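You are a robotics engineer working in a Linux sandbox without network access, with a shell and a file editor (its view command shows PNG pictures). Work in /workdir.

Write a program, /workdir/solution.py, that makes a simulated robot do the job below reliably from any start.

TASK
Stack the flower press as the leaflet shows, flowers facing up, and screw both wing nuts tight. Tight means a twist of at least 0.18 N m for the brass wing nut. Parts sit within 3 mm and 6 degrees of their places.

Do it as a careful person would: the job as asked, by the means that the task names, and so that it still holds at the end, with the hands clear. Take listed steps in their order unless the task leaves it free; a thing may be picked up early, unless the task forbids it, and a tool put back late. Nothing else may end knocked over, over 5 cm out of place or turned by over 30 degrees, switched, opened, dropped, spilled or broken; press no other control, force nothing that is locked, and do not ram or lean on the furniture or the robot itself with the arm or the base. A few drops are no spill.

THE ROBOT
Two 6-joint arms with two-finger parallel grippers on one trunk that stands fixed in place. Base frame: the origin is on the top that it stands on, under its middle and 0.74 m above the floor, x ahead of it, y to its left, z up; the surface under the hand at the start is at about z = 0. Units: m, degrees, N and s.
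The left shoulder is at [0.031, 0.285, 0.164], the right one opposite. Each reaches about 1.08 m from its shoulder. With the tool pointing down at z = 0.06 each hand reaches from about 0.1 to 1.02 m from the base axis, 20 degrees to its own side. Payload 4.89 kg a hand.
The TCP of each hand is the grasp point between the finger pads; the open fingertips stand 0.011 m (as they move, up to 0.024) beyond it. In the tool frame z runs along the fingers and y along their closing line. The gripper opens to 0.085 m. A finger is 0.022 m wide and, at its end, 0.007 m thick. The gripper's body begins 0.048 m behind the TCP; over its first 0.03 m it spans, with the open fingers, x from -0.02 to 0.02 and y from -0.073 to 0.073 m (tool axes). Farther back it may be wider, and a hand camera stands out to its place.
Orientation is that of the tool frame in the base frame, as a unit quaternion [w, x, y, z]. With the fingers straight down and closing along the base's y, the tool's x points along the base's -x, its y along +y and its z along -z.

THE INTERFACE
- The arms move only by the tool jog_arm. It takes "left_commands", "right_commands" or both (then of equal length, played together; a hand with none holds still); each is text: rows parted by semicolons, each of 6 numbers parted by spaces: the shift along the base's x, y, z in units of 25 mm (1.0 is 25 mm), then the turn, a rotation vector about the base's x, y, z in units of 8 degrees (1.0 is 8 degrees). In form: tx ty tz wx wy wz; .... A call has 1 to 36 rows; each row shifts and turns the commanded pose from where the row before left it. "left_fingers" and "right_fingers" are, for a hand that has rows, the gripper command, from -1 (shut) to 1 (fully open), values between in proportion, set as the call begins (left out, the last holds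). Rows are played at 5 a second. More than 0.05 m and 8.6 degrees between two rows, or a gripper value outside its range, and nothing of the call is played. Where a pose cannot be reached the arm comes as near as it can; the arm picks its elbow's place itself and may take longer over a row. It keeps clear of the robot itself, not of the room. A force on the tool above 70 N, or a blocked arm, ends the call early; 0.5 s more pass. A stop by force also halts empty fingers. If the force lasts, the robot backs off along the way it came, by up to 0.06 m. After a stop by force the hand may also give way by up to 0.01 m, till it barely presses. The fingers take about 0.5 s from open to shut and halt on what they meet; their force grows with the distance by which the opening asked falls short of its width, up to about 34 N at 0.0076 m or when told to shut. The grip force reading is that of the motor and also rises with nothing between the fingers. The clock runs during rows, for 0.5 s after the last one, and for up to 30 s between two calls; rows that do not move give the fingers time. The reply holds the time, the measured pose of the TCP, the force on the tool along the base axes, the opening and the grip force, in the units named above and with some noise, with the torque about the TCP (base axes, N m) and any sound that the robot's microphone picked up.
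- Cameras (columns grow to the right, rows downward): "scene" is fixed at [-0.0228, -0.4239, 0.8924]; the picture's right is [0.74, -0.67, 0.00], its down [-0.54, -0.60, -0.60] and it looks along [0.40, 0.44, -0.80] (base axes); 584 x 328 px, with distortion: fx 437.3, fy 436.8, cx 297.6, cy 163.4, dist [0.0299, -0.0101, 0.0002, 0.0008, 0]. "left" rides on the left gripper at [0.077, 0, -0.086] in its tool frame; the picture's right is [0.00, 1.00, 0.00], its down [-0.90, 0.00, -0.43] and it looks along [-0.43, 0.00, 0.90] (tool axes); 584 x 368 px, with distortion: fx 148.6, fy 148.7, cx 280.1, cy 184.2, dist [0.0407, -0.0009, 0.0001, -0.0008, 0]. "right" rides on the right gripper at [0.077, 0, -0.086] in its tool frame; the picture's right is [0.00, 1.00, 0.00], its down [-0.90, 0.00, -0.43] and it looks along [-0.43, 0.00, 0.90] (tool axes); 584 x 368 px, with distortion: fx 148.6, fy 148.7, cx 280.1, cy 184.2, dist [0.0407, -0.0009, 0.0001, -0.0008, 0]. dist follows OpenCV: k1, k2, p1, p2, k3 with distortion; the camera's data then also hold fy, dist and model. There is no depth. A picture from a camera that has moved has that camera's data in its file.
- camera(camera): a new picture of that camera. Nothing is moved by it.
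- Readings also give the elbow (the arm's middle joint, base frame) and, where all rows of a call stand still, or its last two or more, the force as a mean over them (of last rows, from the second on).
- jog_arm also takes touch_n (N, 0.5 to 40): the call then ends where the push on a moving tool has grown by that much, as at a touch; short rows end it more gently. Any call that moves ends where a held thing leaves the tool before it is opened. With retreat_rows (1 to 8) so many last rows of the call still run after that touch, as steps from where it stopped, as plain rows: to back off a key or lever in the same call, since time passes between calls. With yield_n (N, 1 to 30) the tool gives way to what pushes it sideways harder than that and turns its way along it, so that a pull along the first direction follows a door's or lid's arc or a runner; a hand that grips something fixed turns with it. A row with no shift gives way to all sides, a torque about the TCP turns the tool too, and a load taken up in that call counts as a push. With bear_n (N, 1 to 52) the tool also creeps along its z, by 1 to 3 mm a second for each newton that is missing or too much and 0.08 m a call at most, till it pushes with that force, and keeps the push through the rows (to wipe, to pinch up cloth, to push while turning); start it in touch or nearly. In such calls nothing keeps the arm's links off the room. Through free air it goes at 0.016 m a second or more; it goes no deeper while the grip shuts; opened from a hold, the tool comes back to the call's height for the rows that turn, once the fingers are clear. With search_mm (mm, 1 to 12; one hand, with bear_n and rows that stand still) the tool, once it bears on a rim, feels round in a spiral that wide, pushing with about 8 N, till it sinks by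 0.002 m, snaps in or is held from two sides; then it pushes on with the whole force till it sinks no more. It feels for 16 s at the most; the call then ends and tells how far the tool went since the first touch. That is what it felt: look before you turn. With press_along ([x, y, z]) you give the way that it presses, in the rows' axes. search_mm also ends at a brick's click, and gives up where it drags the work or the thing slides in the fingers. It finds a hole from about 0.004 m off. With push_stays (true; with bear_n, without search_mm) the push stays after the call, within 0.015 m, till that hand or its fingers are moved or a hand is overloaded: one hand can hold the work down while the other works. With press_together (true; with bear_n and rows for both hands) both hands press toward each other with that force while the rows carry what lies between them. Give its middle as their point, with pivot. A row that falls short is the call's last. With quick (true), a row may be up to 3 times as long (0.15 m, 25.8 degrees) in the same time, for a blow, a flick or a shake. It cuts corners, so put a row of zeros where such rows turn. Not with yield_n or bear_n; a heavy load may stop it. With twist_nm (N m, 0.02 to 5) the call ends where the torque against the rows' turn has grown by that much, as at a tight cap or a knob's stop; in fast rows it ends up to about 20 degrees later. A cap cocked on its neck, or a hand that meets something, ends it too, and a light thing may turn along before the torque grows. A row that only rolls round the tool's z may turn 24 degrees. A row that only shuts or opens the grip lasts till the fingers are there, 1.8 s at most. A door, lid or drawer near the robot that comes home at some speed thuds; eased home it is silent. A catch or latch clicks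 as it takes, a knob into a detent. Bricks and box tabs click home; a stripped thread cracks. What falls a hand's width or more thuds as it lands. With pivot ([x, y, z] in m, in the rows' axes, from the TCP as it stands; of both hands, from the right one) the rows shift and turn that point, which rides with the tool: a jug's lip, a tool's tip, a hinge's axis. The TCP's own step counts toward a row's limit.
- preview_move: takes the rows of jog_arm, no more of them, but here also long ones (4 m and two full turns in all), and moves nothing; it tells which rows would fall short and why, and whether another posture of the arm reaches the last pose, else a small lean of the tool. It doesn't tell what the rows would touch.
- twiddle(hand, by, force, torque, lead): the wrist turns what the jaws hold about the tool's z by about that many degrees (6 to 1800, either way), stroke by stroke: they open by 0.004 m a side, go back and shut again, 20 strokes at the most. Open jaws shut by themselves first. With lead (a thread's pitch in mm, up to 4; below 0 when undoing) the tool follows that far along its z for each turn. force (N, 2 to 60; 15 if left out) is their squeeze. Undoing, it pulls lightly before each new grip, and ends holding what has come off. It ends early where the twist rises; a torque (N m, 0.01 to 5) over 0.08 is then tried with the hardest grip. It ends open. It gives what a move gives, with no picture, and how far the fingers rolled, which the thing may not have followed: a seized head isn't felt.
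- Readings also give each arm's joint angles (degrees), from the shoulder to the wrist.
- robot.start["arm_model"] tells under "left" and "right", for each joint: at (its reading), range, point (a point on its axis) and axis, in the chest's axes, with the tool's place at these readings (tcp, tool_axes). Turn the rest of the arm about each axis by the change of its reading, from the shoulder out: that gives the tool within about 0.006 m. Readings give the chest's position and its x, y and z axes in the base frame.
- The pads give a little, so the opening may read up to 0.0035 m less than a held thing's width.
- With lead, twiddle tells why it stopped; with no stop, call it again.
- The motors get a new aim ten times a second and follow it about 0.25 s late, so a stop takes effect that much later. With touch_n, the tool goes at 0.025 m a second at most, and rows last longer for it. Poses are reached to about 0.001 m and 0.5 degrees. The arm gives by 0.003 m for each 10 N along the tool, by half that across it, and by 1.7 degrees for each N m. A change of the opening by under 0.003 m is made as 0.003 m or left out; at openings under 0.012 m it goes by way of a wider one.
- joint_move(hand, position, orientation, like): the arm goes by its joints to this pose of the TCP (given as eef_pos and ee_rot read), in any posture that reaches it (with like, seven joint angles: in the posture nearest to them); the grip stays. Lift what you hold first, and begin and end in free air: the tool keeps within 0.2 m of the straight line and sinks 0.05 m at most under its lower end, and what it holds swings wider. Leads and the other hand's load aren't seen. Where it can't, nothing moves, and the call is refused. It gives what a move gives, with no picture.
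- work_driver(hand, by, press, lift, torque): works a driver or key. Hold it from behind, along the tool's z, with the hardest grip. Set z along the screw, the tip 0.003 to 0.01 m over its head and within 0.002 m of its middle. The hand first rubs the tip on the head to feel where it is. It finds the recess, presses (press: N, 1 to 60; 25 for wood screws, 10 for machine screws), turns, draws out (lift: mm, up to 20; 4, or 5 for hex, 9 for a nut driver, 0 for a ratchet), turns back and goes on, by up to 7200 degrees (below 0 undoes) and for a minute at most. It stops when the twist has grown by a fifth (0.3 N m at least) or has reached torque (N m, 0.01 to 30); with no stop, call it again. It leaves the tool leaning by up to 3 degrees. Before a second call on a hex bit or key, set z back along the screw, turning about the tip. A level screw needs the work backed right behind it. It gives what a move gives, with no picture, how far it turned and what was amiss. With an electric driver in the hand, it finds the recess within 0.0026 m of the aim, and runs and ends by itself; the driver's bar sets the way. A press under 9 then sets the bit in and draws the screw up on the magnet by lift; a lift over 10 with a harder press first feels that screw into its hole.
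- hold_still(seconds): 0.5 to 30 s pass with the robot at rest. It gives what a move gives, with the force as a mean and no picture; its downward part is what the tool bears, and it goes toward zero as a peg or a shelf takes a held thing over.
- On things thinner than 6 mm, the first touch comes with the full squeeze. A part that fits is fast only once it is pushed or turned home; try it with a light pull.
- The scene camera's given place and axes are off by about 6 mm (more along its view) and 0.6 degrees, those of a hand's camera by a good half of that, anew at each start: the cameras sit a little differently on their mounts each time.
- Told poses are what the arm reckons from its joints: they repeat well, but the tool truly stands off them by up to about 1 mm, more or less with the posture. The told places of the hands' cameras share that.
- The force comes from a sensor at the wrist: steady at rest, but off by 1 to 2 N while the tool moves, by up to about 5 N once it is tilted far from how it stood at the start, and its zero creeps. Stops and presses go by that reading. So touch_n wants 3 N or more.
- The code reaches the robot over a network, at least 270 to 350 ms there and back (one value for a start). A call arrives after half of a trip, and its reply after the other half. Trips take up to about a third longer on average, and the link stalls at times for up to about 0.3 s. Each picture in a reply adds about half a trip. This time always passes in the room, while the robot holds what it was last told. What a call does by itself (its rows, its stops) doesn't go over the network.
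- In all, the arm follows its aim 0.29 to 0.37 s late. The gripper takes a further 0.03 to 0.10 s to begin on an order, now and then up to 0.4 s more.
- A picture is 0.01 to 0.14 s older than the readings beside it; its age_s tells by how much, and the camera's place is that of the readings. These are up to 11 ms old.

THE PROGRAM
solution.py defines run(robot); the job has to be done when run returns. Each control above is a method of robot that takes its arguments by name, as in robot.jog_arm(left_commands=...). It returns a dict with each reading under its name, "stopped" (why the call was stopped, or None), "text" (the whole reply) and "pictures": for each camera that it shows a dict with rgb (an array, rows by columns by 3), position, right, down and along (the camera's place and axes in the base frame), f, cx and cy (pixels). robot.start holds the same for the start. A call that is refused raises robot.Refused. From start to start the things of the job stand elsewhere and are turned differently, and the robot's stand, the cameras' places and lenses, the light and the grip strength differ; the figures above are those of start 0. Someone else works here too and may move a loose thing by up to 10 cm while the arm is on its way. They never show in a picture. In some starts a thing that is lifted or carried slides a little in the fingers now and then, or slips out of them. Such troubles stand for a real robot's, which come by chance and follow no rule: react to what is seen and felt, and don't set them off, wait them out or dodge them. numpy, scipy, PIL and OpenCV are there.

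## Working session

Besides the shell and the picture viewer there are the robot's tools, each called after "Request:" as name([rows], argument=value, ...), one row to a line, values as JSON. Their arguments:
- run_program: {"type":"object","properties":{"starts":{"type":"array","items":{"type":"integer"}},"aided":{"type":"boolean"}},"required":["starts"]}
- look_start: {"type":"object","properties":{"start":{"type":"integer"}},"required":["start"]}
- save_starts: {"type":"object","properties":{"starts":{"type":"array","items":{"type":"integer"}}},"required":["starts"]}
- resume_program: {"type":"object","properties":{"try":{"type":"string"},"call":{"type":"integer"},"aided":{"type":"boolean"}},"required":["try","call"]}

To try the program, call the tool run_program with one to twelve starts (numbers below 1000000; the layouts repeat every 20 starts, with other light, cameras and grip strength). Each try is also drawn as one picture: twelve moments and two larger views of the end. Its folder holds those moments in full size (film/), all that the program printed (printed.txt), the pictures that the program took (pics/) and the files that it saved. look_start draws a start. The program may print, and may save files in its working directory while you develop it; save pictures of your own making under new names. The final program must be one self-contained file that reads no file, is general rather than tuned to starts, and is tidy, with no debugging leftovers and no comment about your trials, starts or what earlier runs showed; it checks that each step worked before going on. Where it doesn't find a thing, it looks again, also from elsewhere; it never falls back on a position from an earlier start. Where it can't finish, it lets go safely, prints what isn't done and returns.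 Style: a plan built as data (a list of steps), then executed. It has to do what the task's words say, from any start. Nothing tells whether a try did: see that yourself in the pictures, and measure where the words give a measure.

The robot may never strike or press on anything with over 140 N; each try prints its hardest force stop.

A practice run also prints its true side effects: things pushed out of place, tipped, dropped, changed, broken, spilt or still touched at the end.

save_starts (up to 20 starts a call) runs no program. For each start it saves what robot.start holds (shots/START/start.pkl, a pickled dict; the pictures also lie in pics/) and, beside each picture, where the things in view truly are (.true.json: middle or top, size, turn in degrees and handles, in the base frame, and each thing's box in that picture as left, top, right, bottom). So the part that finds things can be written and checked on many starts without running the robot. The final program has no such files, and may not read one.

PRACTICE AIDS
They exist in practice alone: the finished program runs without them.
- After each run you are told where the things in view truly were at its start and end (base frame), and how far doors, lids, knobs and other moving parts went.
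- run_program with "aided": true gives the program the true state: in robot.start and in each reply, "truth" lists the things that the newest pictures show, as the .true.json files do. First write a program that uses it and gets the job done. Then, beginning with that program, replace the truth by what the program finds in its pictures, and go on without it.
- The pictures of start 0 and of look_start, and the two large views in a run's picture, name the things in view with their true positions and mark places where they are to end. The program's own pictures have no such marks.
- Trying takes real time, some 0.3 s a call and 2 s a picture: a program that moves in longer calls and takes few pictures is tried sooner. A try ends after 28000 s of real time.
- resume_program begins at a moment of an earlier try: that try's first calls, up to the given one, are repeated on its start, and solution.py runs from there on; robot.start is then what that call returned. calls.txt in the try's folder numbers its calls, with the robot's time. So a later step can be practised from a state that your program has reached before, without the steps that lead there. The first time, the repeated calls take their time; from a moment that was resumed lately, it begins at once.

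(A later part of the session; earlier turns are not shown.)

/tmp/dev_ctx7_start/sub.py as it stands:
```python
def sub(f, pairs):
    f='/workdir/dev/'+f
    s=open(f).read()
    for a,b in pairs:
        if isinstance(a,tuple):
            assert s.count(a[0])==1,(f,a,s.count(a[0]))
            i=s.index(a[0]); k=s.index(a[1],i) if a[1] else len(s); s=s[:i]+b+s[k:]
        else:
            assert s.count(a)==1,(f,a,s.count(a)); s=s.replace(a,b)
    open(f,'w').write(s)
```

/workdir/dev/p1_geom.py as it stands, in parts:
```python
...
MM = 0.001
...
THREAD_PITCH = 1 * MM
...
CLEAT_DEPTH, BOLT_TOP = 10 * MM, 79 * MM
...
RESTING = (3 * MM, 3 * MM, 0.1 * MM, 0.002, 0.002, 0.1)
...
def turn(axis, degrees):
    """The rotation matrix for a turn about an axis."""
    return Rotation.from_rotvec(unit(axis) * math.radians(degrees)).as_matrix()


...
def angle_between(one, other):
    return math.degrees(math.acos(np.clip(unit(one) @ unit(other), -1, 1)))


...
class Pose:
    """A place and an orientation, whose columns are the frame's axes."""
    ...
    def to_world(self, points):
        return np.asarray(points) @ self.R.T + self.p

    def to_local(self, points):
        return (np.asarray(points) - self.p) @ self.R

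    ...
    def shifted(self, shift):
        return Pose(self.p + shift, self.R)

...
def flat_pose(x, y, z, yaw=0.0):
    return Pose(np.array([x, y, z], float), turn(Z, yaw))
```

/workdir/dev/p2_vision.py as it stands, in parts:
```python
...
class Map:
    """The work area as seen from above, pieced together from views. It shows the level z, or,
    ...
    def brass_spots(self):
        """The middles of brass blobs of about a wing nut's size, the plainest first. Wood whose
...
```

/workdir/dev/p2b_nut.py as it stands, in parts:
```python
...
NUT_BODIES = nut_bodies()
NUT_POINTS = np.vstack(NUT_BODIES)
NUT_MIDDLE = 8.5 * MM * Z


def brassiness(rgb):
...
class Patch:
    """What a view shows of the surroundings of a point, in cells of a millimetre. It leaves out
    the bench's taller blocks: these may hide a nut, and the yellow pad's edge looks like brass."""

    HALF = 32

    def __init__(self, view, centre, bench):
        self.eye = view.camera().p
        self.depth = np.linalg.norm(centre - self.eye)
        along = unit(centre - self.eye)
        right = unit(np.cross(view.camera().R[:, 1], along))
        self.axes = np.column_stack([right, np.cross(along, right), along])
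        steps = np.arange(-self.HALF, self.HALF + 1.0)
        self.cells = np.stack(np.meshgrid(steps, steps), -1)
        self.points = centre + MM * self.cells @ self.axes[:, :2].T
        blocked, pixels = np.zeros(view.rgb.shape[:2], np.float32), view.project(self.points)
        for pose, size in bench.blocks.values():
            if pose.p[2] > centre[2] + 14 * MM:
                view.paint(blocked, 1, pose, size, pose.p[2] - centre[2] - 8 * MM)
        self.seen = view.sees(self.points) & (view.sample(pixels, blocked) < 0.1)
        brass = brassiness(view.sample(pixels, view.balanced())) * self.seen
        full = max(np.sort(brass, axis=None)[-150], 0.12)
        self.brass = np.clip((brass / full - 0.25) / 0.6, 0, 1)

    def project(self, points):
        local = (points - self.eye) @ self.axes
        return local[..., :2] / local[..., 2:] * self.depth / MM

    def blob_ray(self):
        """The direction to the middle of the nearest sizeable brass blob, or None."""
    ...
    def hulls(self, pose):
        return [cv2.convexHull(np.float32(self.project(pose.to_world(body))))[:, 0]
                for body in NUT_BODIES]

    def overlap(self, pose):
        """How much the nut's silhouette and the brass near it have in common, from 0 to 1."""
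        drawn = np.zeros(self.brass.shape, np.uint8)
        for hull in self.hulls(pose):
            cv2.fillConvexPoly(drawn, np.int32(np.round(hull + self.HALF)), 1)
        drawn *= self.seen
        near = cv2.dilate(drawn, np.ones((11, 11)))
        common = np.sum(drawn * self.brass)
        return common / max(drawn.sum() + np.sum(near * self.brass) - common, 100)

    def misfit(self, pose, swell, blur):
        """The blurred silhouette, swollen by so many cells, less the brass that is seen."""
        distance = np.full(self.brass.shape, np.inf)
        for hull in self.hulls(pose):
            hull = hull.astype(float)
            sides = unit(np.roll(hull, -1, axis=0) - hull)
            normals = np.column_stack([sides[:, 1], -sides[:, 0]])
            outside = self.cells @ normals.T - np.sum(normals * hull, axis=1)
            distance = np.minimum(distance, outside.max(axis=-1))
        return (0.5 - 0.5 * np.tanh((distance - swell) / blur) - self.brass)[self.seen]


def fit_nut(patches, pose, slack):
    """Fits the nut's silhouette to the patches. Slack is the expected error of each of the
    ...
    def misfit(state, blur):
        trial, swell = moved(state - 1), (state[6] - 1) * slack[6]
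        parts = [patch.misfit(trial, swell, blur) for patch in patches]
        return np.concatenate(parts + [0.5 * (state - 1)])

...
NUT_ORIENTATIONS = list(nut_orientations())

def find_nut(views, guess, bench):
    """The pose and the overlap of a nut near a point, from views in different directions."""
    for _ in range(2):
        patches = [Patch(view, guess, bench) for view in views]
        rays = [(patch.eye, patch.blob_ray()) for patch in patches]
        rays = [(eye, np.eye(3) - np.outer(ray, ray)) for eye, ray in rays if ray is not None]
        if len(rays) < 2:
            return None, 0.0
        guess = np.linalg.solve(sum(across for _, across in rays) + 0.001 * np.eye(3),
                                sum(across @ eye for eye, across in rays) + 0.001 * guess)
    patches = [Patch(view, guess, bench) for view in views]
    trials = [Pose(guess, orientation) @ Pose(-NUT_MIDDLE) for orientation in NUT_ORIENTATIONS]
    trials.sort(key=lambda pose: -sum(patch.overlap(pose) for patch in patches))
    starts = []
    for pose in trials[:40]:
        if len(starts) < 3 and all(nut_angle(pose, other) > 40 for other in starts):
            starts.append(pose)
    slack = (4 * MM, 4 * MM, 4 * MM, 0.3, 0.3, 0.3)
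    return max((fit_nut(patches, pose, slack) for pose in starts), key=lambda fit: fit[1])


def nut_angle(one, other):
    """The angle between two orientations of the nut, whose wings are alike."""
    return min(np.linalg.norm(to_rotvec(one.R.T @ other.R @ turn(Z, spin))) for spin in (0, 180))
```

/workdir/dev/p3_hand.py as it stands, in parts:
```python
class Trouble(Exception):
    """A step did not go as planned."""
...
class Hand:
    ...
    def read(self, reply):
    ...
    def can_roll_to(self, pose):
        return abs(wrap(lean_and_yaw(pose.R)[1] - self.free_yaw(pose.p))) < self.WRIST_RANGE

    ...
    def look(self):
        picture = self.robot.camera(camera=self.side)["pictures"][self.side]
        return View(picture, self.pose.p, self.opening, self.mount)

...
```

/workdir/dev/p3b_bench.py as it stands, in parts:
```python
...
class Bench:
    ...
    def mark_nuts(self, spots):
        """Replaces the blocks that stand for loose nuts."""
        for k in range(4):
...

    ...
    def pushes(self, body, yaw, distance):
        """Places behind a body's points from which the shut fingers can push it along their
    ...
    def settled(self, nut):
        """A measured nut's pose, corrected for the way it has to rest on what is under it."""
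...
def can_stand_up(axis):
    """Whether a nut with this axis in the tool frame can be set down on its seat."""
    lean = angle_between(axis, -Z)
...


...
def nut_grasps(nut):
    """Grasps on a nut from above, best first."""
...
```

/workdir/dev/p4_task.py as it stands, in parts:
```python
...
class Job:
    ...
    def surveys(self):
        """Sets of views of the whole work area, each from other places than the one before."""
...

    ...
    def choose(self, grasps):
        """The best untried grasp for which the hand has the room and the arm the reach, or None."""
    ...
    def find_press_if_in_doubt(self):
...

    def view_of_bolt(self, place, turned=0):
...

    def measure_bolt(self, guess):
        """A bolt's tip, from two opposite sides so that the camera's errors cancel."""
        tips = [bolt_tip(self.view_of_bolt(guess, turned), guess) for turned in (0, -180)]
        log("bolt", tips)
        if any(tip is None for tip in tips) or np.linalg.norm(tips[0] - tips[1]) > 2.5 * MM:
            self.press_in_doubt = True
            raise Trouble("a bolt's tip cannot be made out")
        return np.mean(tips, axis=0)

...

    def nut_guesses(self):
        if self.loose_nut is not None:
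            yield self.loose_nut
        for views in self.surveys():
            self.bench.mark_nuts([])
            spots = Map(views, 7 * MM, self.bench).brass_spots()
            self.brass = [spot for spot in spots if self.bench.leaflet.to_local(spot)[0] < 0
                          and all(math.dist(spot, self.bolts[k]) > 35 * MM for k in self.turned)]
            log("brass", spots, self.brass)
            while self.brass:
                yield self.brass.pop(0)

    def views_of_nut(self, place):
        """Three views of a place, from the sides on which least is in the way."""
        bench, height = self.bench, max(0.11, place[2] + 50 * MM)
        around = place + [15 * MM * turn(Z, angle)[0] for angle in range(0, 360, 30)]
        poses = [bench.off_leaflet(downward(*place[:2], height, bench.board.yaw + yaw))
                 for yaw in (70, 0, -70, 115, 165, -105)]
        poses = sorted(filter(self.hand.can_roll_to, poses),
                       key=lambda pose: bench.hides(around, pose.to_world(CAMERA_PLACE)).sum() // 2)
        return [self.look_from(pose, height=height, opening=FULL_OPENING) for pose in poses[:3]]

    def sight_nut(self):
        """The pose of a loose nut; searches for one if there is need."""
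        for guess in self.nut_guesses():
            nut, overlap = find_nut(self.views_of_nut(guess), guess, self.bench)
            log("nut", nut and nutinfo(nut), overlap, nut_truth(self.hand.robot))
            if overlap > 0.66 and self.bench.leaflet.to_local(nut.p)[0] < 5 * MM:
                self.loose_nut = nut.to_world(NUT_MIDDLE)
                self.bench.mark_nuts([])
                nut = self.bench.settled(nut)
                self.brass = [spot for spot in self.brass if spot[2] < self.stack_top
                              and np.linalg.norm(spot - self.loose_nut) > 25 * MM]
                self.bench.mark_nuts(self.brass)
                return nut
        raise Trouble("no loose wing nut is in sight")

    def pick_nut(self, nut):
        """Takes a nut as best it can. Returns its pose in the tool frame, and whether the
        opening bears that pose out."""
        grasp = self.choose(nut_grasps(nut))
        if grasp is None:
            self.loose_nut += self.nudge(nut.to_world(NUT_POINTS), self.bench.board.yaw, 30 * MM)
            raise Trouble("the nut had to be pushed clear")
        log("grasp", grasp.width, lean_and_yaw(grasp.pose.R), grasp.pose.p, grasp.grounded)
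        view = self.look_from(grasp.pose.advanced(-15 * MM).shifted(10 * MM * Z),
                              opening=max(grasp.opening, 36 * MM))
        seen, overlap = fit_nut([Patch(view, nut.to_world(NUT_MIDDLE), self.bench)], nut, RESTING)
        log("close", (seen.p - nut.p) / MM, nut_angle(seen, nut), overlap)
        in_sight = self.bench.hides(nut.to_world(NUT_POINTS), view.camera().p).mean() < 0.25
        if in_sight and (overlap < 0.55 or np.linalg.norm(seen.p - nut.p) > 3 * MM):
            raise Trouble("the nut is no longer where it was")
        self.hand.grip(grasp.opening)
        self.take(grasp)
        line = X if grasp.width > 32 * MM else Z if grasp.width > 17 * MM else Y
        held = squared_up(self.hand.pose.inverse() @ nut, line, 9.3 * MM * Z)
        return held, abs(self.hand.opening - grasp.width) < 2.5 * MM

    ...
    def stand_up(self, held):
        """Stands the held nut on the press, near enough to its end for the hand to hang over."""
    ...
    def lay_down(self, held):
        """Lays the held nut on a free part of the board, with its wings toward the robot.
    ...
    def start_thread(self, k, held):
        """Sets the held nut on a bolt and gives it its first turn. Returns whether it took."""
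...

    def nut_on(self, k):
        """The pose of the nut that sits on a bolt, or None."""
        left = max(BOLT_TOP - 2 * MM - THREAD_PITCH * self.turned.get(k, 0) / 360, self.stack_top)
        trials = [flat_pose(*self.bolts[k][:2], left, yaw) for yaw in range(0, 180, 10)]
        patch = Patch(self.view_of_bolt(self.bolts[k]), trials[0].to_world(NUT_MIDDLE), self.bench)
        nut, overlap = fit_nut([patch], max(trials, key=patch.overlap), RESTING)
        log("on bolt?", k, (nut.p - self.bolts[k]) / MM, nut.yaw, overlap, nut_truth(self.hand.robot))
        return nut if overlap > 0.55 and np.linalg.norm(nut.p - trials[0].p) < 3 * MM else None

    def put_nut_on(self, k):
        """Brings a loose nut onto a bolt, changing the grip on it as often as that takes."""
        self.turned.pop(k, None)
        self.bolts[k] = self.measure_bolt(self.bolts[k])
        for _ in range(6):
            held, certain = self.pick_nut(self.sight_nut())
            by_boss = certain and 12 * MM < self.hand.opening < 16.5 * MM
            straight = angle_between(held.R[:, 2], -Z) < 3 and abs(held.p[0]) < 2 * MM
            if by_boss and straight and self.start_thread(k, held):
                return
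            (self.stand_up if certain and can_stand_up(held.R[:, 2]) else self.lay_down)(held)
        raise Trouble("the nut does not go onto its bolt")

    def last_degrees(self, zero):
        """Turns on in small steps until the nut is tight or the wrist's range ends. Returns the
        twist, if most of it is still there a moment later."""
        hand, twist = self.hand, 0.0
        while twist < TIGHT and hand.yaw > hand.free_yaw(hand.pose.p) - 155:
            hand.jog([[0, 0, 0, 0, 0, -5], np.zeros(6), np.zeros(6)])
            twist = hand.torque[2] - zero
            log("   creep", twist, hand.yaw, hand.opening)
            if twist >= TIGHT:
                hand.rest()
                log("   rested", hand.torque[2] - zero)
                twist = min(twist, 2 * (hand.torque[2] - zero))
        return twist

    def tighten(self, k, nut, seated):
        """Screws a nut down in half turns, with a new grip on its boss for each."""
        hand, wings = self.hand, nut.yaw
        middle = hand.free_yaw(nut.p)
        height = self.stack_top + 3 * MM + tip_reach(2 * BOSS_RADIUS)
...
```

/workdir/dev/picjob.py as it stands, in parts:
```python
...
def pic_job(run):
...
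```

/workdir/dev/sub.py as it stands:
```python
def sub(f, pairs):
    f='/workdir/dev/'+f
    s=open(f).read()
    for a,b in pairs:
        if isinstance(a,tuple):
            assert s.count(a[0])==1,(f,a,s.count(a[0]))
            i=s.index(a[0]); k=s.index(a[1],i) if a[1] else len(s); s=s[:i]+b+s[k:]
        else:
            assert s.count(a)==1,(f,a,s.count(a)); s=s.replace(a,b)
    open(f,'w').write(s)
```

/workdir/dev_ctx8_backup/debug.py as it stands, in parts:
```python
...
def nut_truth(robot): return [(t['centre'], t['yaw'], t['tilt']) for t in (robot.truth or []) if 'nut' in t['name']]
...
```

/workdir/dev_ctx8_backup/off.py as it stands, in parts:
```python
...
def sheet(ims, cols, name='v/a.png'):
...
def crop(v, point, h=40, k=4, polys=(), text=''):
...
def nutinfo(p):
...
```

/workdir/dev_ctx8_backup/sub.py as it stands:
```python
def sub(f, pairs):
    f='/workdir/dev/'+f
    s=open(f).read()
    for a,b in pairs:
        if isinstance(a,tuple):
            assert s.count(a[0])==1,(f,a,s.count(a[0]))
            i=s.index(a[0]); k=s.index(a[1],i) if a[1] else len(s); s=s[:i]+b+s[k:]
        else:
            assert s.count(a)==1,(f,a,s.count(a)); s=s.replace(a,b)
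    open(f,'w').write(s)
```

View /workdir/v/a.png

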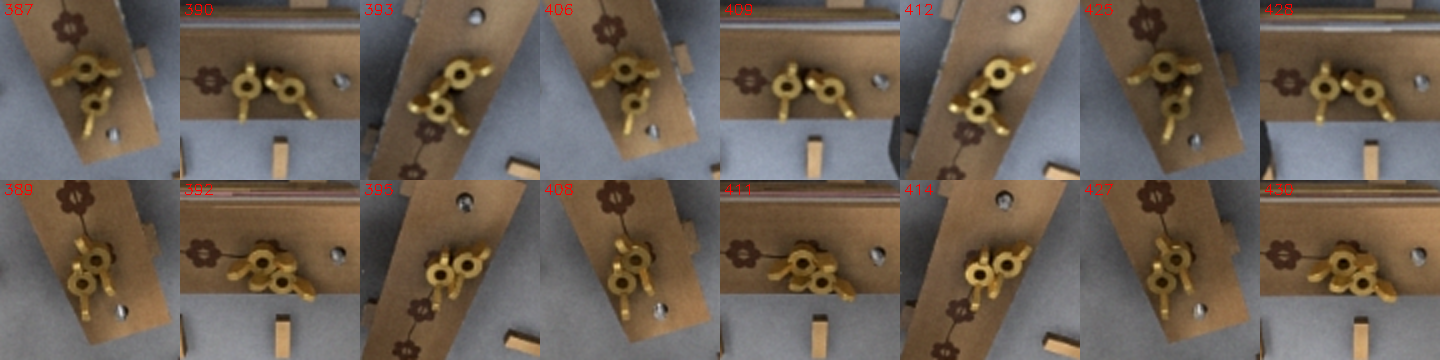

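```bash
cd /workdir; cp -r dev dev_ctx9_backup; cat > /tmp/e.py <<'E'
exec(open('/workdir/dev/sub.py').read())
sub('p2b_nut.py', [
('''    """What a view shows of the surroundings of a point, in cells of a millimetre. It leaves out
    the bench's taller blocks: these may hide a nut, and the yellow pad's edge looks like brass."""
''', '''    """What a view shows of the surroundings of a point, in cells of a millimetre. It leaves out
    other nuts, and the bench's taller blocks: the yellow pad's edge looks like brass."""
'''),
('def __init__(self, view, centre, bench):', 'def __init__(self, view, centre, bench, others=()):'),
('''        self.brass = np.clip((brass / full - 0.25) / 0.6, 0, 1)
''', '''        for other in others:
            self.seen &= cv2.dilate(self.silhouette(other), np.ones((3, 3))) == 0
        self.brass = np.float32(np.clip((brass / full - 0.25) / 0.6, 0, 1) * self.seen)
'''),
(('    def overlap(self, pose):', '    def misfit(self, pose, swell'), '''    def silhouette(self, pose):
        drawn = np.zeros(self.seen.shape, np.float32)
        for hull in self.hulls(pose):
            cv2.fillConvexPoly(drawn, np.int32(np.round(hull + self.HALF)), 1)
        return drawn

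    def overlaps(self, pose):
        """How much the nut's silhouette and the brass near it have in common, from 0 to 1, for
        the silhouette shifted from the middle to each cell."""
        drawn = self.silhouette(pose)
        common, seen, near = (
            cv2.filter2D(image, -1, shape, borderType=cv2.BORDER_CONSTANT) for image, shape in (
                (self.brass, drawn), (np.float32(self.seen), drawn),
                (self.brass, cv2.dilate(drawn, np.ones((9, 9))))))
        return common / np.maximum(seen + near - common, 100)

    def overlap(self, pose):
        return self.overlaps(pose)[self.HALF, self.HALF]

'''),
(('def find_nut(views, guess, bench):', 'def nut_angle'), '''def find_nut(views, guess, bench, others=(), reach=0):
    """The pose and the overlap of a nut near a point, from views in different directions. The
    nut may lie beside the middle of the brass blob by so many millimetres."""
    for _ in range(2):
        patches = [Patch(view, guess, bench, others) for view in views]
        rays = [(patch.eye, patch.blob_ray()) for patch in patches]
        rays = [(eye, np.eye(3) - np.outer(ray, ray)) for eye, ray in rays if ray is not None]
        if len(rays) < 2:
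            return None, 0.0
        guess = np.linalg.solve(sum(across for _, across in rays) + 0.001 * np.eye(3),
                                sum(across @ eye for eye, across in rays) + 0.001 * guess)
    patches = [Patch(view, guess, bench, others) for view in views]
    steps = np.arange(-reach, reach + 1, 2) * MM
    places = guess + list(itertools.product(steps, steps, steps[np.abs(steps) < 7 * MM]))
    cells = [tuple(np.int32(patch.project(places).round().T[::-1] + patch.HALF))
             for patch in patches]
    trials = []
    for orientation in NUT_ORIENTATIONS:
        pose = Pose(guess, orientation) @ Pose(-NUT_MIDDLE)
        merits = sum(patch.overlaps(pose)[at] for patch, at in zip(patches, cells))
        trials.append((merits.max(), pose.shifted(places[merits.argmax()] - guess)))
    starts = []
    for _, pose in sorted(trials, key=lambda trial: -trial[0])[:40]:
        if len(starts) < 3 and all(nut_angle(pose, other) > 40 for other in starts):
            starts.append(pose)
    slack = (4 * MM, 4 * MM, 4 * MM, 0.3, 0.3, 0.3)
    return max((fit_nut(patches, pose, slack) for pose in starts), key=lambda fit: fit[1])


def find_nuts(views, guess, bench):
    """The poses of the nuts near a point. Two that lie close together show as one blob."""
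    nut, overlap = find_nut(views, guess, bench)
    if nut is None or overlap > 0.8:
        return [nut] if nut else []
    pair = [find_nut(views, guess, bench, reach=16)]
    for _ in range(3):
        if pair[-1][0]:
            pair = [pair[-1], find_nut(views, guess, bench, [pair[-1][0]], reach=4)]
    log("   pair", overlap, [(p and nutinfo(p), o) for p, o in pair])
    if min(share for _, share in pair) > 0.66:
        return [pose for pose, _ in pair]
    return [nut] if overlap > 0.66 else []


'''),
])
E
python3 /tmp/e.py; cat > /tmp/a.py <<'E'
exec(open('/workdir/dev/picjob.py').read())
def log(*a): print(*a)
ims=[]
for run,c in (('024_start201',(0.2665,0.1225)),('024_start206',(0.271,0.128))):
    log0=log
    def log(*a): pass
    j, V = pic_job(run)
    def log(*a): print(*a)
    c=np.array([*c,0.08])
    near=[v for v in V if v.call>380 and np.linalg.norm(v.tool.p[:2]-c[:2])<0.02][:12]
    for k in range(0,12,3):
        vs=near[k:k+3]; t=time.time()
        nuts=find_nuts(vs,np.array([*vs[0].tool.p[:2],0.078]),j.bench)
        print(run,len(nuts),time.time()-t)
        for v in vs: ims.append(crop(v,c,35,3,[n.to_world(b) for n in nuts for b in NUT_BODIES]))
sheet(ims,6)
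E
python3 /tmp/a.py
```

```text
   pair 0.5609687 [('c [264.56 109.95  83.37] axis head 39 tilt 1.8 roll 1.2 spanhead 170 low 73.7', np.float32(0.73786736)), ('c [267.1  132.31  84.15] axis head 131 tilt 2.8 roll -0.4 spanhead 48 low 74.4', np.float32(0.7543625))]
024_start201 2 42.97588515281677
   pair 0.5599645 [('c [264.75 109.76  83.43] axis head 112 tilt 2.5 roll -1.3 spanhead 170 low 73.7', np.float32(0.7351487)), ('c [267.32 132.16  83.86] axis head 70 tilt 3.9 roll -3.7 spanhead 49 low 74.0', np.float32(0.7505894))]
024_start201 2 42.240140438079834
   pair 0.5703413 [('c [264.64 109.76  83.43] axis head 176 tilt 1.7 roll -1.7 spanhead 170 low 73.8', np.float32(0.6973114)), ('c [267.09 132.45  84.13] axis head 100 tilt 4.0 roll -2.4 spanhead 48 low 74.2', np.float32(0.74625427))]
024_start201 2 43.169837951660156
   pair 0.5563354 [('c [264.53 109.65  83.06] axis head 51 tilt 1.3 roll 0.6 spanhead 170 low 73.5', np.float32(0.72855043)), ('c [267.12 132.21  84.48] axis head 106 tilt 2.8 roll -1.5 spanhead 49 low 74.7', np.float32(0.7446949))]
024_start201 2 57.93850517272949
   pair 0.57674336 [('c [273.02 127.06  80.66] axis head -36 tilt 132.2 roll -8.6 spanhead 62 low 70.9', np.float32(0.57867414)), (None, 0.0)]
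024_start206 0 21.128908395767212
   pair 0.5980453 [('c [272.7  126.62  81.28] axis head -37 tilt 126.9 roll -11.2 spanhead 62 low 71.4', np.float32(0.5972436)), (None, 0.0)]
024_start206 0 26.625673294067383
   pair 0.56716806 [('c [272.85 126.78  82.48] axis head -39 tilt 129.3 roll -13.6 spanhead 63 low 71.7', np.float32(0.57248026)), (None, 0.0)]
024_start206 0 25.145081520080566
   pair 0.5529115 [('c [272.92 125.61  81.24] axis head -33 tilt 124.2 roll 10.4 spanhead -115 low 71.8', np.float32(0.57960314)), (None, 0.0)]
024_start206 0 23.032537937164307
```

View /workdir/v/a.png

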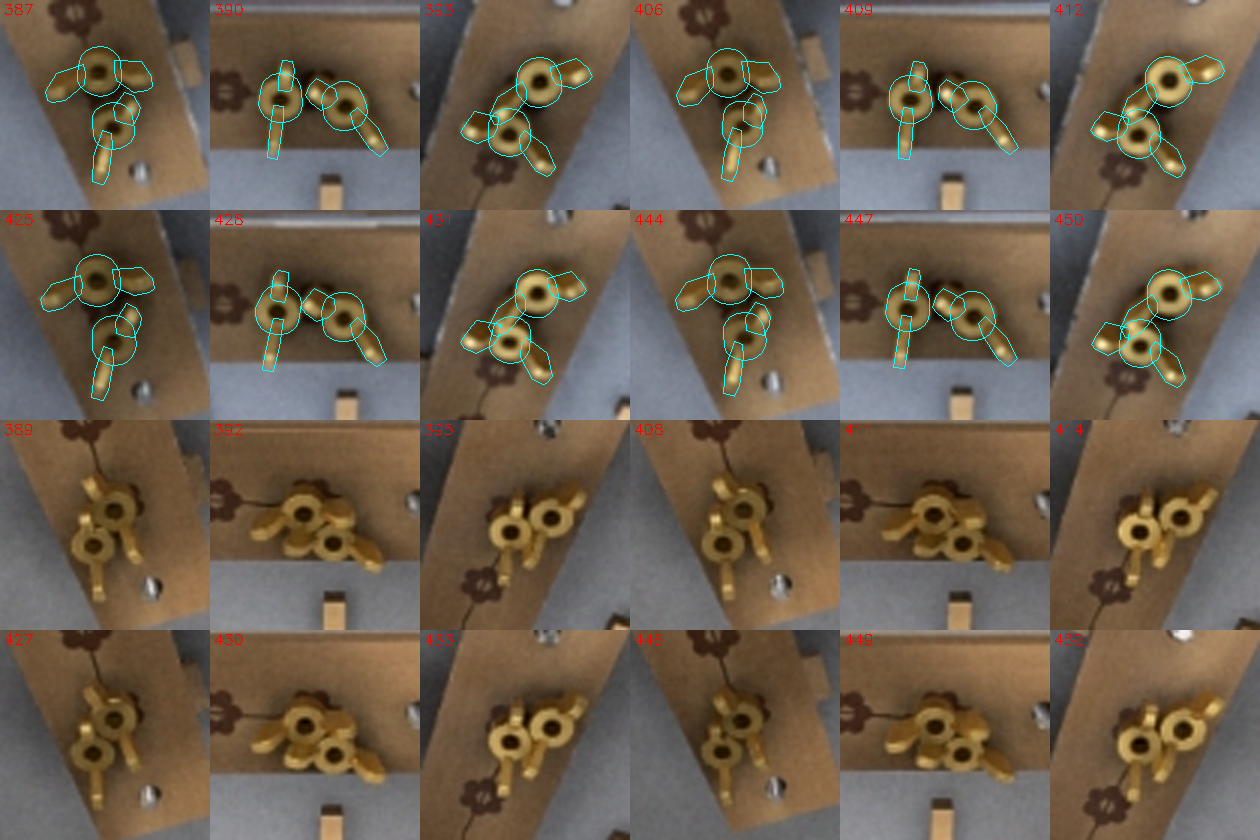

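```bash
cd /workdir; cp dev_ctx9_backup/p2b_nut.py dev/; cat > /tmp/e.py <<'E'
exec(open('/workdir/dev/sub.py').read())
sub('p2b_nut.py', [
('''    """What a view shows of the surroundings of a point, in cells of a millimetre. It leaves out
    the bench's taller blocks: these may hide a nut, and the yellow pad's edge looks like brass."""
''', '''    """What a view shows of the surroundings of a point, in cells of a millimetre. It leaves out
    other nuts, and the bench's taller blocks: the yellow pad's edge looks like brass."""
'''),
('def __init__(self, view, centre, bench):', 'def __init__(self, view, centre, bench, others=()):'),
('''        self.brass = np.clip((brass / full - 0.25) / 0.6, 0, 1)
''', '''        for other in others:
            self.seen &= cv2.dilate(self.silhouette(other), np.ones((3, 3))) == 0
        self.brass = np.clip((brass / full - 0.25) / 0.6, 0, 1) * self.seen
'''),
(('    def overlap(self, pose):', '        near = cv2.dilate'), '''    def silhouette(self, pose):
        drawn = np.zeros(self.seen.shape, np.uint8)
        for hull in self.hulls(pose):
            cv2.fillConvexPoly(drawn, np.int32(np.round(hull + self.HALF)), 1)
        return drawn * self.seen

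    def overlap(self, pose):
        """How much the nut's silhouette and the brass near it have in common, from 0 to 1."""
        drawn = self.silhouette(pose)
'''),
('def find_nut(views, guess, bench):', 'def find_nut(views, guess, bench, others=()):'),
('''        patches = [Patch(view, guess, bench) for view in views]
        rays''', '''        patches = [Patch(view, guess, bench, others) for view in views]
        rays'''),
('''    patches = [Patch(view, guess, bench) for view in views]
    trials''', '''    patches = [Patch(view, guess, bench, others) for view in views]
    trials'''),
('def nut_angle', '''def find_nuts(views, guess, bench):
    """The poses of the nuts near a point. Two that lie close together show as one blob: one side
    of it is left out, and then each nut is fitted to what the other one leaves."""
    nut, overlap = find_nut(views, guess, bench)
    if nut is None or overlap > 0.66:
        return [nut] if nut else []
    for angle in range(0, 360, 90):
        pair = [(Pose(nut.to_world(NUT_MIDDLE), turn(Z, angle)) @ Pose(9 * MM * Y - NUT_MIDDLE), 0)]
        for _ in range(3):
            if pair[-1][0]:
                pair = [pair[-1], find_nut(views, guess, bench, [pair[-1][0]])]
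        log("   pair", overlap, [(p and nutinfo(p), o) for p, o in pair])
        if min(share for _, share in pair) > 0.66:
            return [pose for pose, _ in pair]
    return []


def nut_angle'''),
])
E
python3 /tmp/e.py; python3 /tmp/a.py
```

```text
   pair 0.5447610281123056 [('c [267.16 132.38  84.18] axis head 128 tilt 2.8 roll -0.5 spanhead 48 low 74.4', np.float64(0.7568277139686265)), ('c [264.57 109.97  83.42] axis head 39 tilt 2.2 roll 1.4 spanhead 170 low 73.7', np.float64(0.7352650783383438))]
024_start201 2 11.268617391586304
   pair 0.5432869500364407 [('c [267.34 132.17  83.87] axis head 70 tilt 4.1 roll -3.8 spanhead 49 low 74.0', np.float64(0.7420726955361104)), ('c [264.75 109.76  83.43] axis head 112 tilt 2.5 roll -1.3 spanhead 170 low 73.7', np.float64(0.734307970899489))]
024_start201 2 10.901908159255981
   pair 0.5309395968790372 [('c [267.11 132.49  84.06] axis head 102 tilt 4.0 roll -2.4 spanhead 48 low 74.2', np.float64(0.7421298836479332)), ('c [264.64 109.76  83.43] axis head 176 tilt 1.7 roll -1.7 spanhead 170 low 73.8', np.float64(0.6947573910585941))]
024_start201 2 13.22165822982788
   pair 0.5396586208000652 [('c [267.11 132.23  84.53] axis head 95 tilt 3.2 roll -2.2 spanhead 49 low 74.7', np.float64(0.740234735980688)), ('c [264.54 109.61  82.96] axis head -78 tilt 2.4 roll 0.9 spanhead 171 low 73.3', np.float64(0.7360853081641713))]
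024_start201 2 12.98684024810791
   pair 0.5643909540323707 [('c [278.35 133.49  81.12] axis head -114 tilt 2.8 roll 2.8 spanhead 78 low 71.4', np.float64(0.662581814834171)), ('c [266.98 123.29  83.02] axis head 66 tilt 2.8 roll -2.3 spanhead 100 low 73.3', np.float64(0.6896592238086008))]
024_start206 2 14.0457763671875
   pair 0.586718660179692 [('c [278.54 133.5   81.29] axis head -43 tilt 1.1 roll -0.5 spanhead -103 low 71.8', np.float64(0.6306307320094852)), ('c [267.2  123.31  82.67] axis head -11 tilt 1.3 roll 0.5 spanhead 100 low 73.1', np.float64(0.7080449642848432))]
   pair 0.586718660179692 [('c [266.96 123.21  83.  ] axis head -14 tilt 2.0 roll -0.8 spanhead -80 low 73.4', np.float64(0.6787617956096207)), ('c [278.49 133.34  81.57] axis head 73 tilt 0.8 roll -0.8 spanhead 77 low 72.1', np.float64(0.7068923230596026))]
024_start206 2 23.495237588882446
   pair 0.5538300349423008 [('c [278.44 133.32  81.56] axis head -49 tilt 2.2 roll -1.3 spanhead -102 low 71.9', np.float64(0.6640294397245191)), ('c [268.58 119.88  76.76] axis head -76 tilt 106.7 roll 72.1 spanhead -98 low 58.1', np.float64(0.7060780173251562))]
024_start206 2 13.396934986114502
   pair 0.5664607510967932 [('c [276.42 136.1   78.58] axis head 104 tilt 68.6 roll 32.5 spanhead -152 low 67.7', np.float64(0.6161557958734386)), ('c [269.72 119.07  77.31] axis head -71 tilt 100.9 roll 72.4 spanhead -124 low 59.1', np.float64(0.6227840366002648))]
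   pair 0.5664607510967932 [('c [267.06 122.93  83.22] axis head 87 tilt 3.1 roll -3.0 spanhead 100 low 73.4', np.float64(0.668955879445881)), ('c [278.48 133.2   81.73] axis head 149 tilt 2.1 roll -0.7 spanhead 77 low 72.1', np.float64(0.71140289802275))]
024_start206 2 23.520020723342896
```

View /workdir/v/a.png

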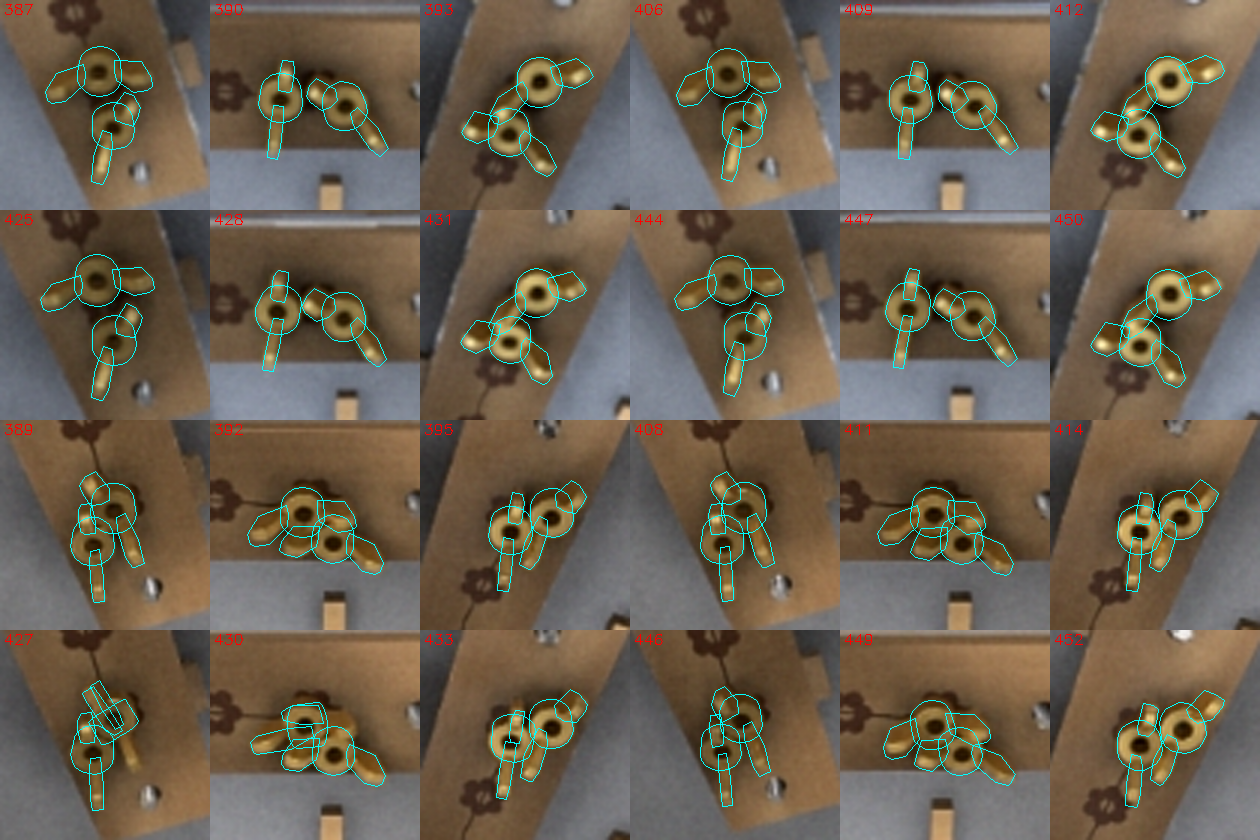

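```bash
cd /workdir; cat > /tmp/e.py <<'E'
exec(open('/workdir/dev/sub.py').read())
sub('p2b_nut.py', [
(('def find_nuts(views, guess, bench):', 'def nut_angle'), '''def find_nuts(views, guess, bench):
    """The poses of the nuts near a point. Two that touch show as one blob. That is cut in two,
    and each nut is fitted in turn to what the other one leaves."""
    nut, overlap = find_nut(views, guess, bench)
    log("nut", nut and nutinfo(nut), overlap)
    if nut is None:
        return []
    if overlap > GOOD_OVERLAP:
        other, overlap = find_nut(views, guess, bench, [nut])
        log("   beside it", other and nutinfo(other), overlap)
        return [nut, other] if overlap > GOOD_OVERLAP else [nut]
    best, least = [], GOOD_OVERLAP
    for angle in range(0, 360, 90):
        half = Pose(nut.to_world(NUT_MIDDLE), turn(Z, angle)) @ Pose(9 * MM * Y - NUT_MIDDLE)
        fits = [(half, 0.0)]
        while len(fits) < 4 and fits[-1][0]:
            fits.append(find_nut(views, guess, bench, [fits[-1][0]]))
        pair, overlaps = zip(*fits[-2:])
        log("   pair", [p and nutinfo(p) for p in pair], overlaps)
        if min(overlaps) > least and math.dist(*(p.to_world(NUT_MIDDLE) for p in pair)) > 12 * MM:
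            best, least = list(pair), min(overlaps)
    return best


'''),
('NUT_MIDDLE = 8.5 * MM * Z\n', 'NUT_MIDDLE = 8.5 * MM * Z\nGOOD_OVERLAP = 0.66\n'),
])
sub('p4_task.py', [
(('    def nut_guesses(self):', '    def views_of_nut'), '''    def nut_guesses(self):
        """Places to look for a loose nut. One that lies on the press is in the way and comes
        first, but the brass at a bolt that has its nut comes last."""
        def rank(spot):
            at_bolt = any(math.dist(spot, self.bolts[k]) < 35 * MM for k in self.turned)
            return at_bolt, spot[2] < self.stack_top

        if self.loose_nut is not None:
            yield self.loose_nut
        for views in self.surveys():
            self.bench.mark_nuts([])
            spots = sorted(Map(views, 7 * MM, self.bench).brass_spots(), key=rank)
            self.brass = [spot for spot in spots if self.bench.leaflet.to_local(spot)[0] < 0]
            log("brass", spots, self.brass)
            while self.brass:
                yield self.brass.pop(0)

'''),
(('    def sight_nut(self):', '    def pick_nut'), '''    def is_loose(self, nut):
        """Whether a nut that is seen may be lifted: it is neither a drawing nor on a bolt."""
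        for k, bolt in enumerate(self.bolts):
            if nut.tilt < 15 and np.all(np.abs(nut.p - bolt) < np.array([4, 4, 12]) * MM):
                if k in self.turned:
                    return False
                self.turned[k] = 0
                raise Trouble("a nut sits on a bolt already")
        return self.bench.leaflet.to_local(nut.p)[0] < 5 * MM

    def sight_nut(self):
        """The pose of a loose nut; searches for one if there is need."""
        for guess in self.nut_guesses():
            nuts = find_nuts(self.views_of_nut(guess), guess, self.bench)
            nuts = [nut for nut in nuts if self.is_loose(nut)]
            log("truth", nut_truth(self.hand.robot))
            if nuts:
                self.loose_nut, *beside = (nut.to_world(NUT_MIDDLE) for nut in nuts)
                self.bench.mark_nuts([])
                nut = self.bench.settled(nuts[0])
                self.brass = beside or [spot for spot in self.brass if spot[2] < self.stack_top
                                        and math.dist(spot, self.loose_nut) > 25 * MM]
                self.bench.mark_nuts(self.brass)
                return nut
        raise Trouble("no loose wing nut is in sight")

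'''),
(('    def nut_on(self, k):', '    def last_degrees'), '''    def nut_on(self, k):
        """The pose of the nut that sits on a bolt, or None. Since the press may have slid, it is
        found anew before a second look."""
        left = max(BOLT_TOP - 2 * MM - THREAD_PITCH * self.turned[k] / 360, self.stack_top)
        for turned in (0, -180):
            self.find_press_if_in_doubt()
            trials = [flat_pose(*self.bolts[k][:2], left, yaw) for yaw in range(0, 180, 10)]
            view = self.view_of_bolt(self.bolts[k], turned)
            patch = Patch(view, trials[0].to_world(NUT_MIDDLE), self.bench)
            nut, overlap = fit_nut([patch], max(trials, key=patch.overlap), RESTING)
            log("on bolt?", k, (nut.p - self.bolts[k]) / MM, nut.yaw, overlap, nut_truth(self.hand.robot))
            if overlap > 0.55 and math.dist(nut.p, trials[0].p) < (4 if turned else 3) * MM:
                return nut
            self.press_in_doubt = not turned
        return None

    def put_nut_on(self, k):
        """Brings a loose nut onto a bolt, changing the grip on it as often as that takes."""
        self.turned.pop(k, None)
        for _ in range(6):
            nut = self.sight_nut()
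            clear = all(math.dist(spot, self.bolts[k]) > 35 * MM for spot in (nut.p, *self.brass))
            ready = clear and nut.tilt < 30
            if ready:
                self.bolts[k] = self.measure_bolt(self.bolts[k])
            held, certain = self.pick_nut(nut)
            by_boss = certain and 12 * MM < self.hand.opening < 16.5 * MM
            straight = angle_between(held.R[:, 2], -Z) < 3 and abs(held.p[0]) < 2 * MM
            if ready and by_boss and straight and self.start_thread(k, held):
                return
            if self.brass and self.brass[0][2] > self.stack_top:  # both nuts were on the press
                self.lay_down(held)
                self.loose_nut, self.brass = self.brass[0], [self.loose_nut]
            elif certain and can_stand_up(held.R[:, 2]):
                self.stand_up(held)
            else:
                self.lay_down(held)
        raise Trouble("the nut does not go onto its bolt")

'''),
])
E
python3 /tmp/e.py; python3 /tmp/a.py | grep -v "   pair"
```

```text
nut c [266.42 120.48  79.35] axis head 4 tilt 74.6 roll -2.1 spanhead 93 low 69.7 0.5447610281123056
024_start201 2 32.78767538070679
nut c [266.23 120.19  78.59] axis head 3 tilt 74.0 roll -1.5 spanhead 93 low 68.9 0.5432869500364407
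024_start201 2 29.97562599182129
nut c [266.37 120.95  79.42] axis head 1 tilt 81.2 roll 0.0 spanhead 91 low 70.7 0.5309395968790372
024_start201 2 34.907694578170776
nut c [266.42 120.3   79.34] axis head 3 tilt 78.4 roll 0.3 spanhead -87 low 70.2 0.5396586208000652
024_start201 2 25.39346432685852
nut c [273.   127.05  80.68] axis head -36 tilt 132.4 roll -8.5 spanhead 62 low 70.9 0.5643909540323707
024_start206 2 42.54618239402771
nut c [272.7  126.61  81.28] axis head -37 tilt 126.9 roll -11.2 spanhead 62 low 71.4 0.586718660179692
024_start206 2 43.49297261238098
nut c [272.73 127.22  83.  ] axis head -43 tilt 131.1 roll 15.5 spanhead -119 low 71.6 0.5538300349423008
024_start206 2 45.22970700263977
nut c [273.69 125.71  79.48] axis head -26 tilt 126.7 roll -5.3 spanhead 68 low 71.1 0.5664607510967932
024_start206 2 44.78039741516113
```

View /workdir/v/a.png

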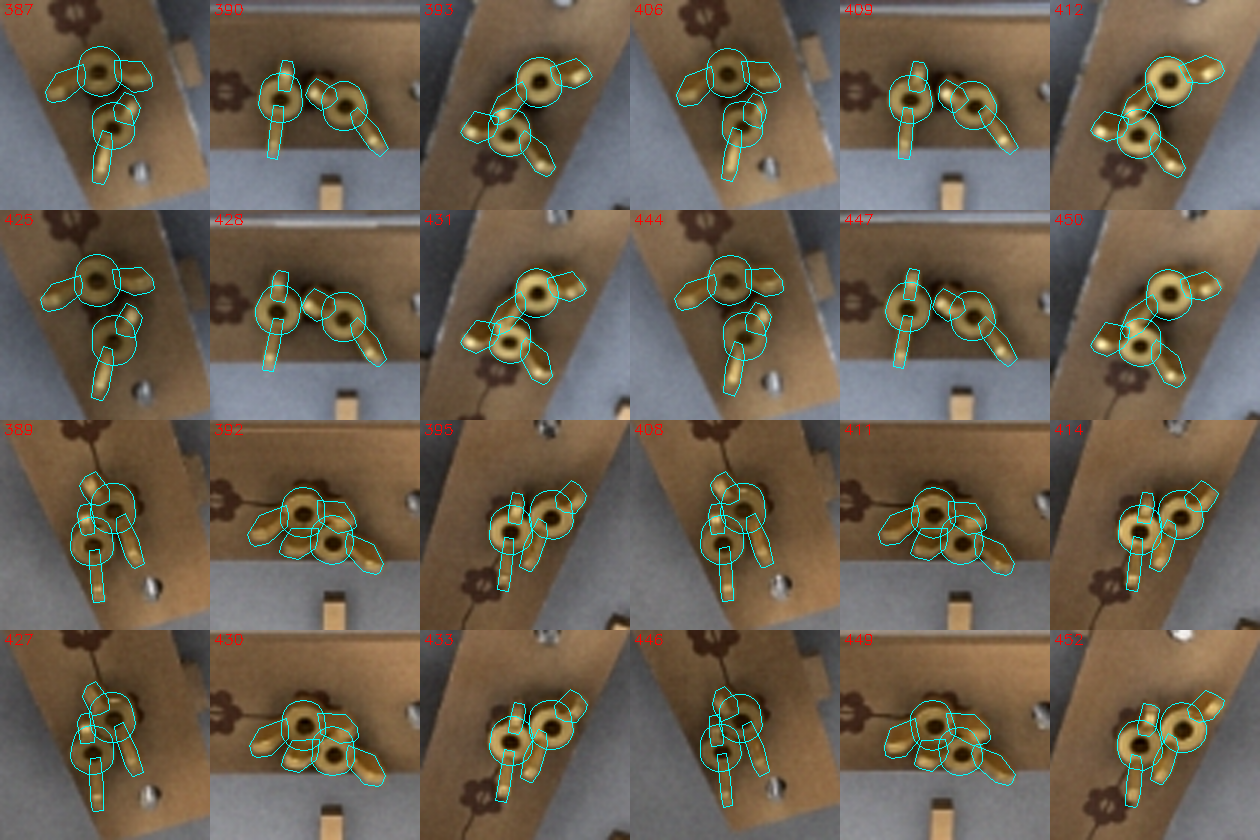

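```bash
cd /workdir; cat > /tmp/e.py <<'E'
exec(open('/workdir/dev/sub.py').read())
sub('p4_task.py', [
('''        if any(tip is None for tip in tips) or np.linalg.norm(tips[0] - tips[1]) > 2.5 * MM:
''','''        found = all(tip is not None and math.dist(tip, guess) < 4.5 * MM for tip in tips)
        if not found or math.dist(*tips) > 2.5 * MM:
'''),
])
E
python3 /tmp/e.py; grep -h " bolt (" runs/020_start10*/dev_log.txt | head -12; cat > /tmp/b.py <<'E'
exec(open('/workdir/dev/picjob.py').read())
for run,c in (('024_start201',(0.2665,0.1225)),('024_start206',(0.271,0.128))):
    j, V = pic_job(run)
    print('bolt guesses', np.array(j.bolts)*1000)
    c=np.array([*c,0.08])
    near=[v for v in V if v.call>380 and np.linalg.norm(v.tool.p[:2]-c[:2])<0.02][:3]
    j.views_of_nut=lambda g: near; j.loose_nut=c; j.within_reach=lambda p: j.hand.can_roll_to(p)
    def nut_truth(r): pass
    nut=j.sight_nut(); print(nutinfo(nut), j.brass)
    t=time.time(); g=j.choose(nut_grasps(nut)); print(g and (g.width,g.cost,g.pose.p,g.pose.tilt), time.time()-t)
    p=j.choose(j.bench.pushes(nut.to_world(NUT_POINTS), j.bench.board.yaw, 30*MM)); print('push', p and (p.pose.p*1000,p.cost))
E
python3 /tmp/b.py
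```

```text
#42 bolt ([0.2644 -0.0315 0.0790] [0.2649 -0.0325 0.0790])
#48 bolt ([0.2645 0.1125 0.0790] [0.2649 0.1117 0.0790])
#399 bolt ([0.2628 -0.0315 0.0790] [0.2633 -0.0326 0.0790])
#443 bolt ([0.2627 -0.0316 0.0790] [0.2632 -0.0323 0.0790])
#494 bolt ([0.2628 -0.0317 0.0790] [0.2633 -0.0321 0.0790])
#527 bolt ([0.2627 -0.0317 0.0790] [0.2633 -0.0324 0.0790])
#676 bolt ([0.2659 0.1121 0.0790] [0.2665 0.1116 0.0790])
#714 bolt ([0.2661 0.1121 0.0790] [0.2665 0.1116 0.0790])
#787 bolt ([0.2659 0.1122 0.0790] [0.2664 0.1115 0.0790])
#860 bolt ([0.2657 0.1123 0.0790] [0.2664 0.1116 0.0790])
#933 bolt ([0.2660 0.1121 0.0790] [0.2665 0.1115 0.0790])
#1006 bolt ([0.2661 0.1121 0.0790] [0.2666 0.1116 0.0790])
bolt guesses [[264.69  16.82  79.  ]
 [264.54 160.82  79.  ]]
c [267.18 132.33  84.21] axis head 120 tilt 0.0 roll -0.0 spanhead 48 low 74.8 [array([0.26, 0.11, 0.08])]
(0.0035, 3.490000000000001, array([0.28, 0.14, 0.11]), 180.0) 0.7651221752166748
push (array([295.08, 127.09, 104.05]), np.float64(77.00632556815287))
bolt guesses [[266.24  18.77  79.  ]
 [266.14 162.77  79.  ]]
c [278.42 133.3   80.4 ] axis head 176 tilt 0.0 roll 0.0 spanhead 78 low 71.0 [array([0.27, 0.12, 0.08])]
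(0.0035, 8.000000000000005, array([0.28, 0.14, 0.11]), 156.0) 3.9629838466644287
push (array([297.42, 114.32,  95.52]), np.float64(134.91221937156237))
```

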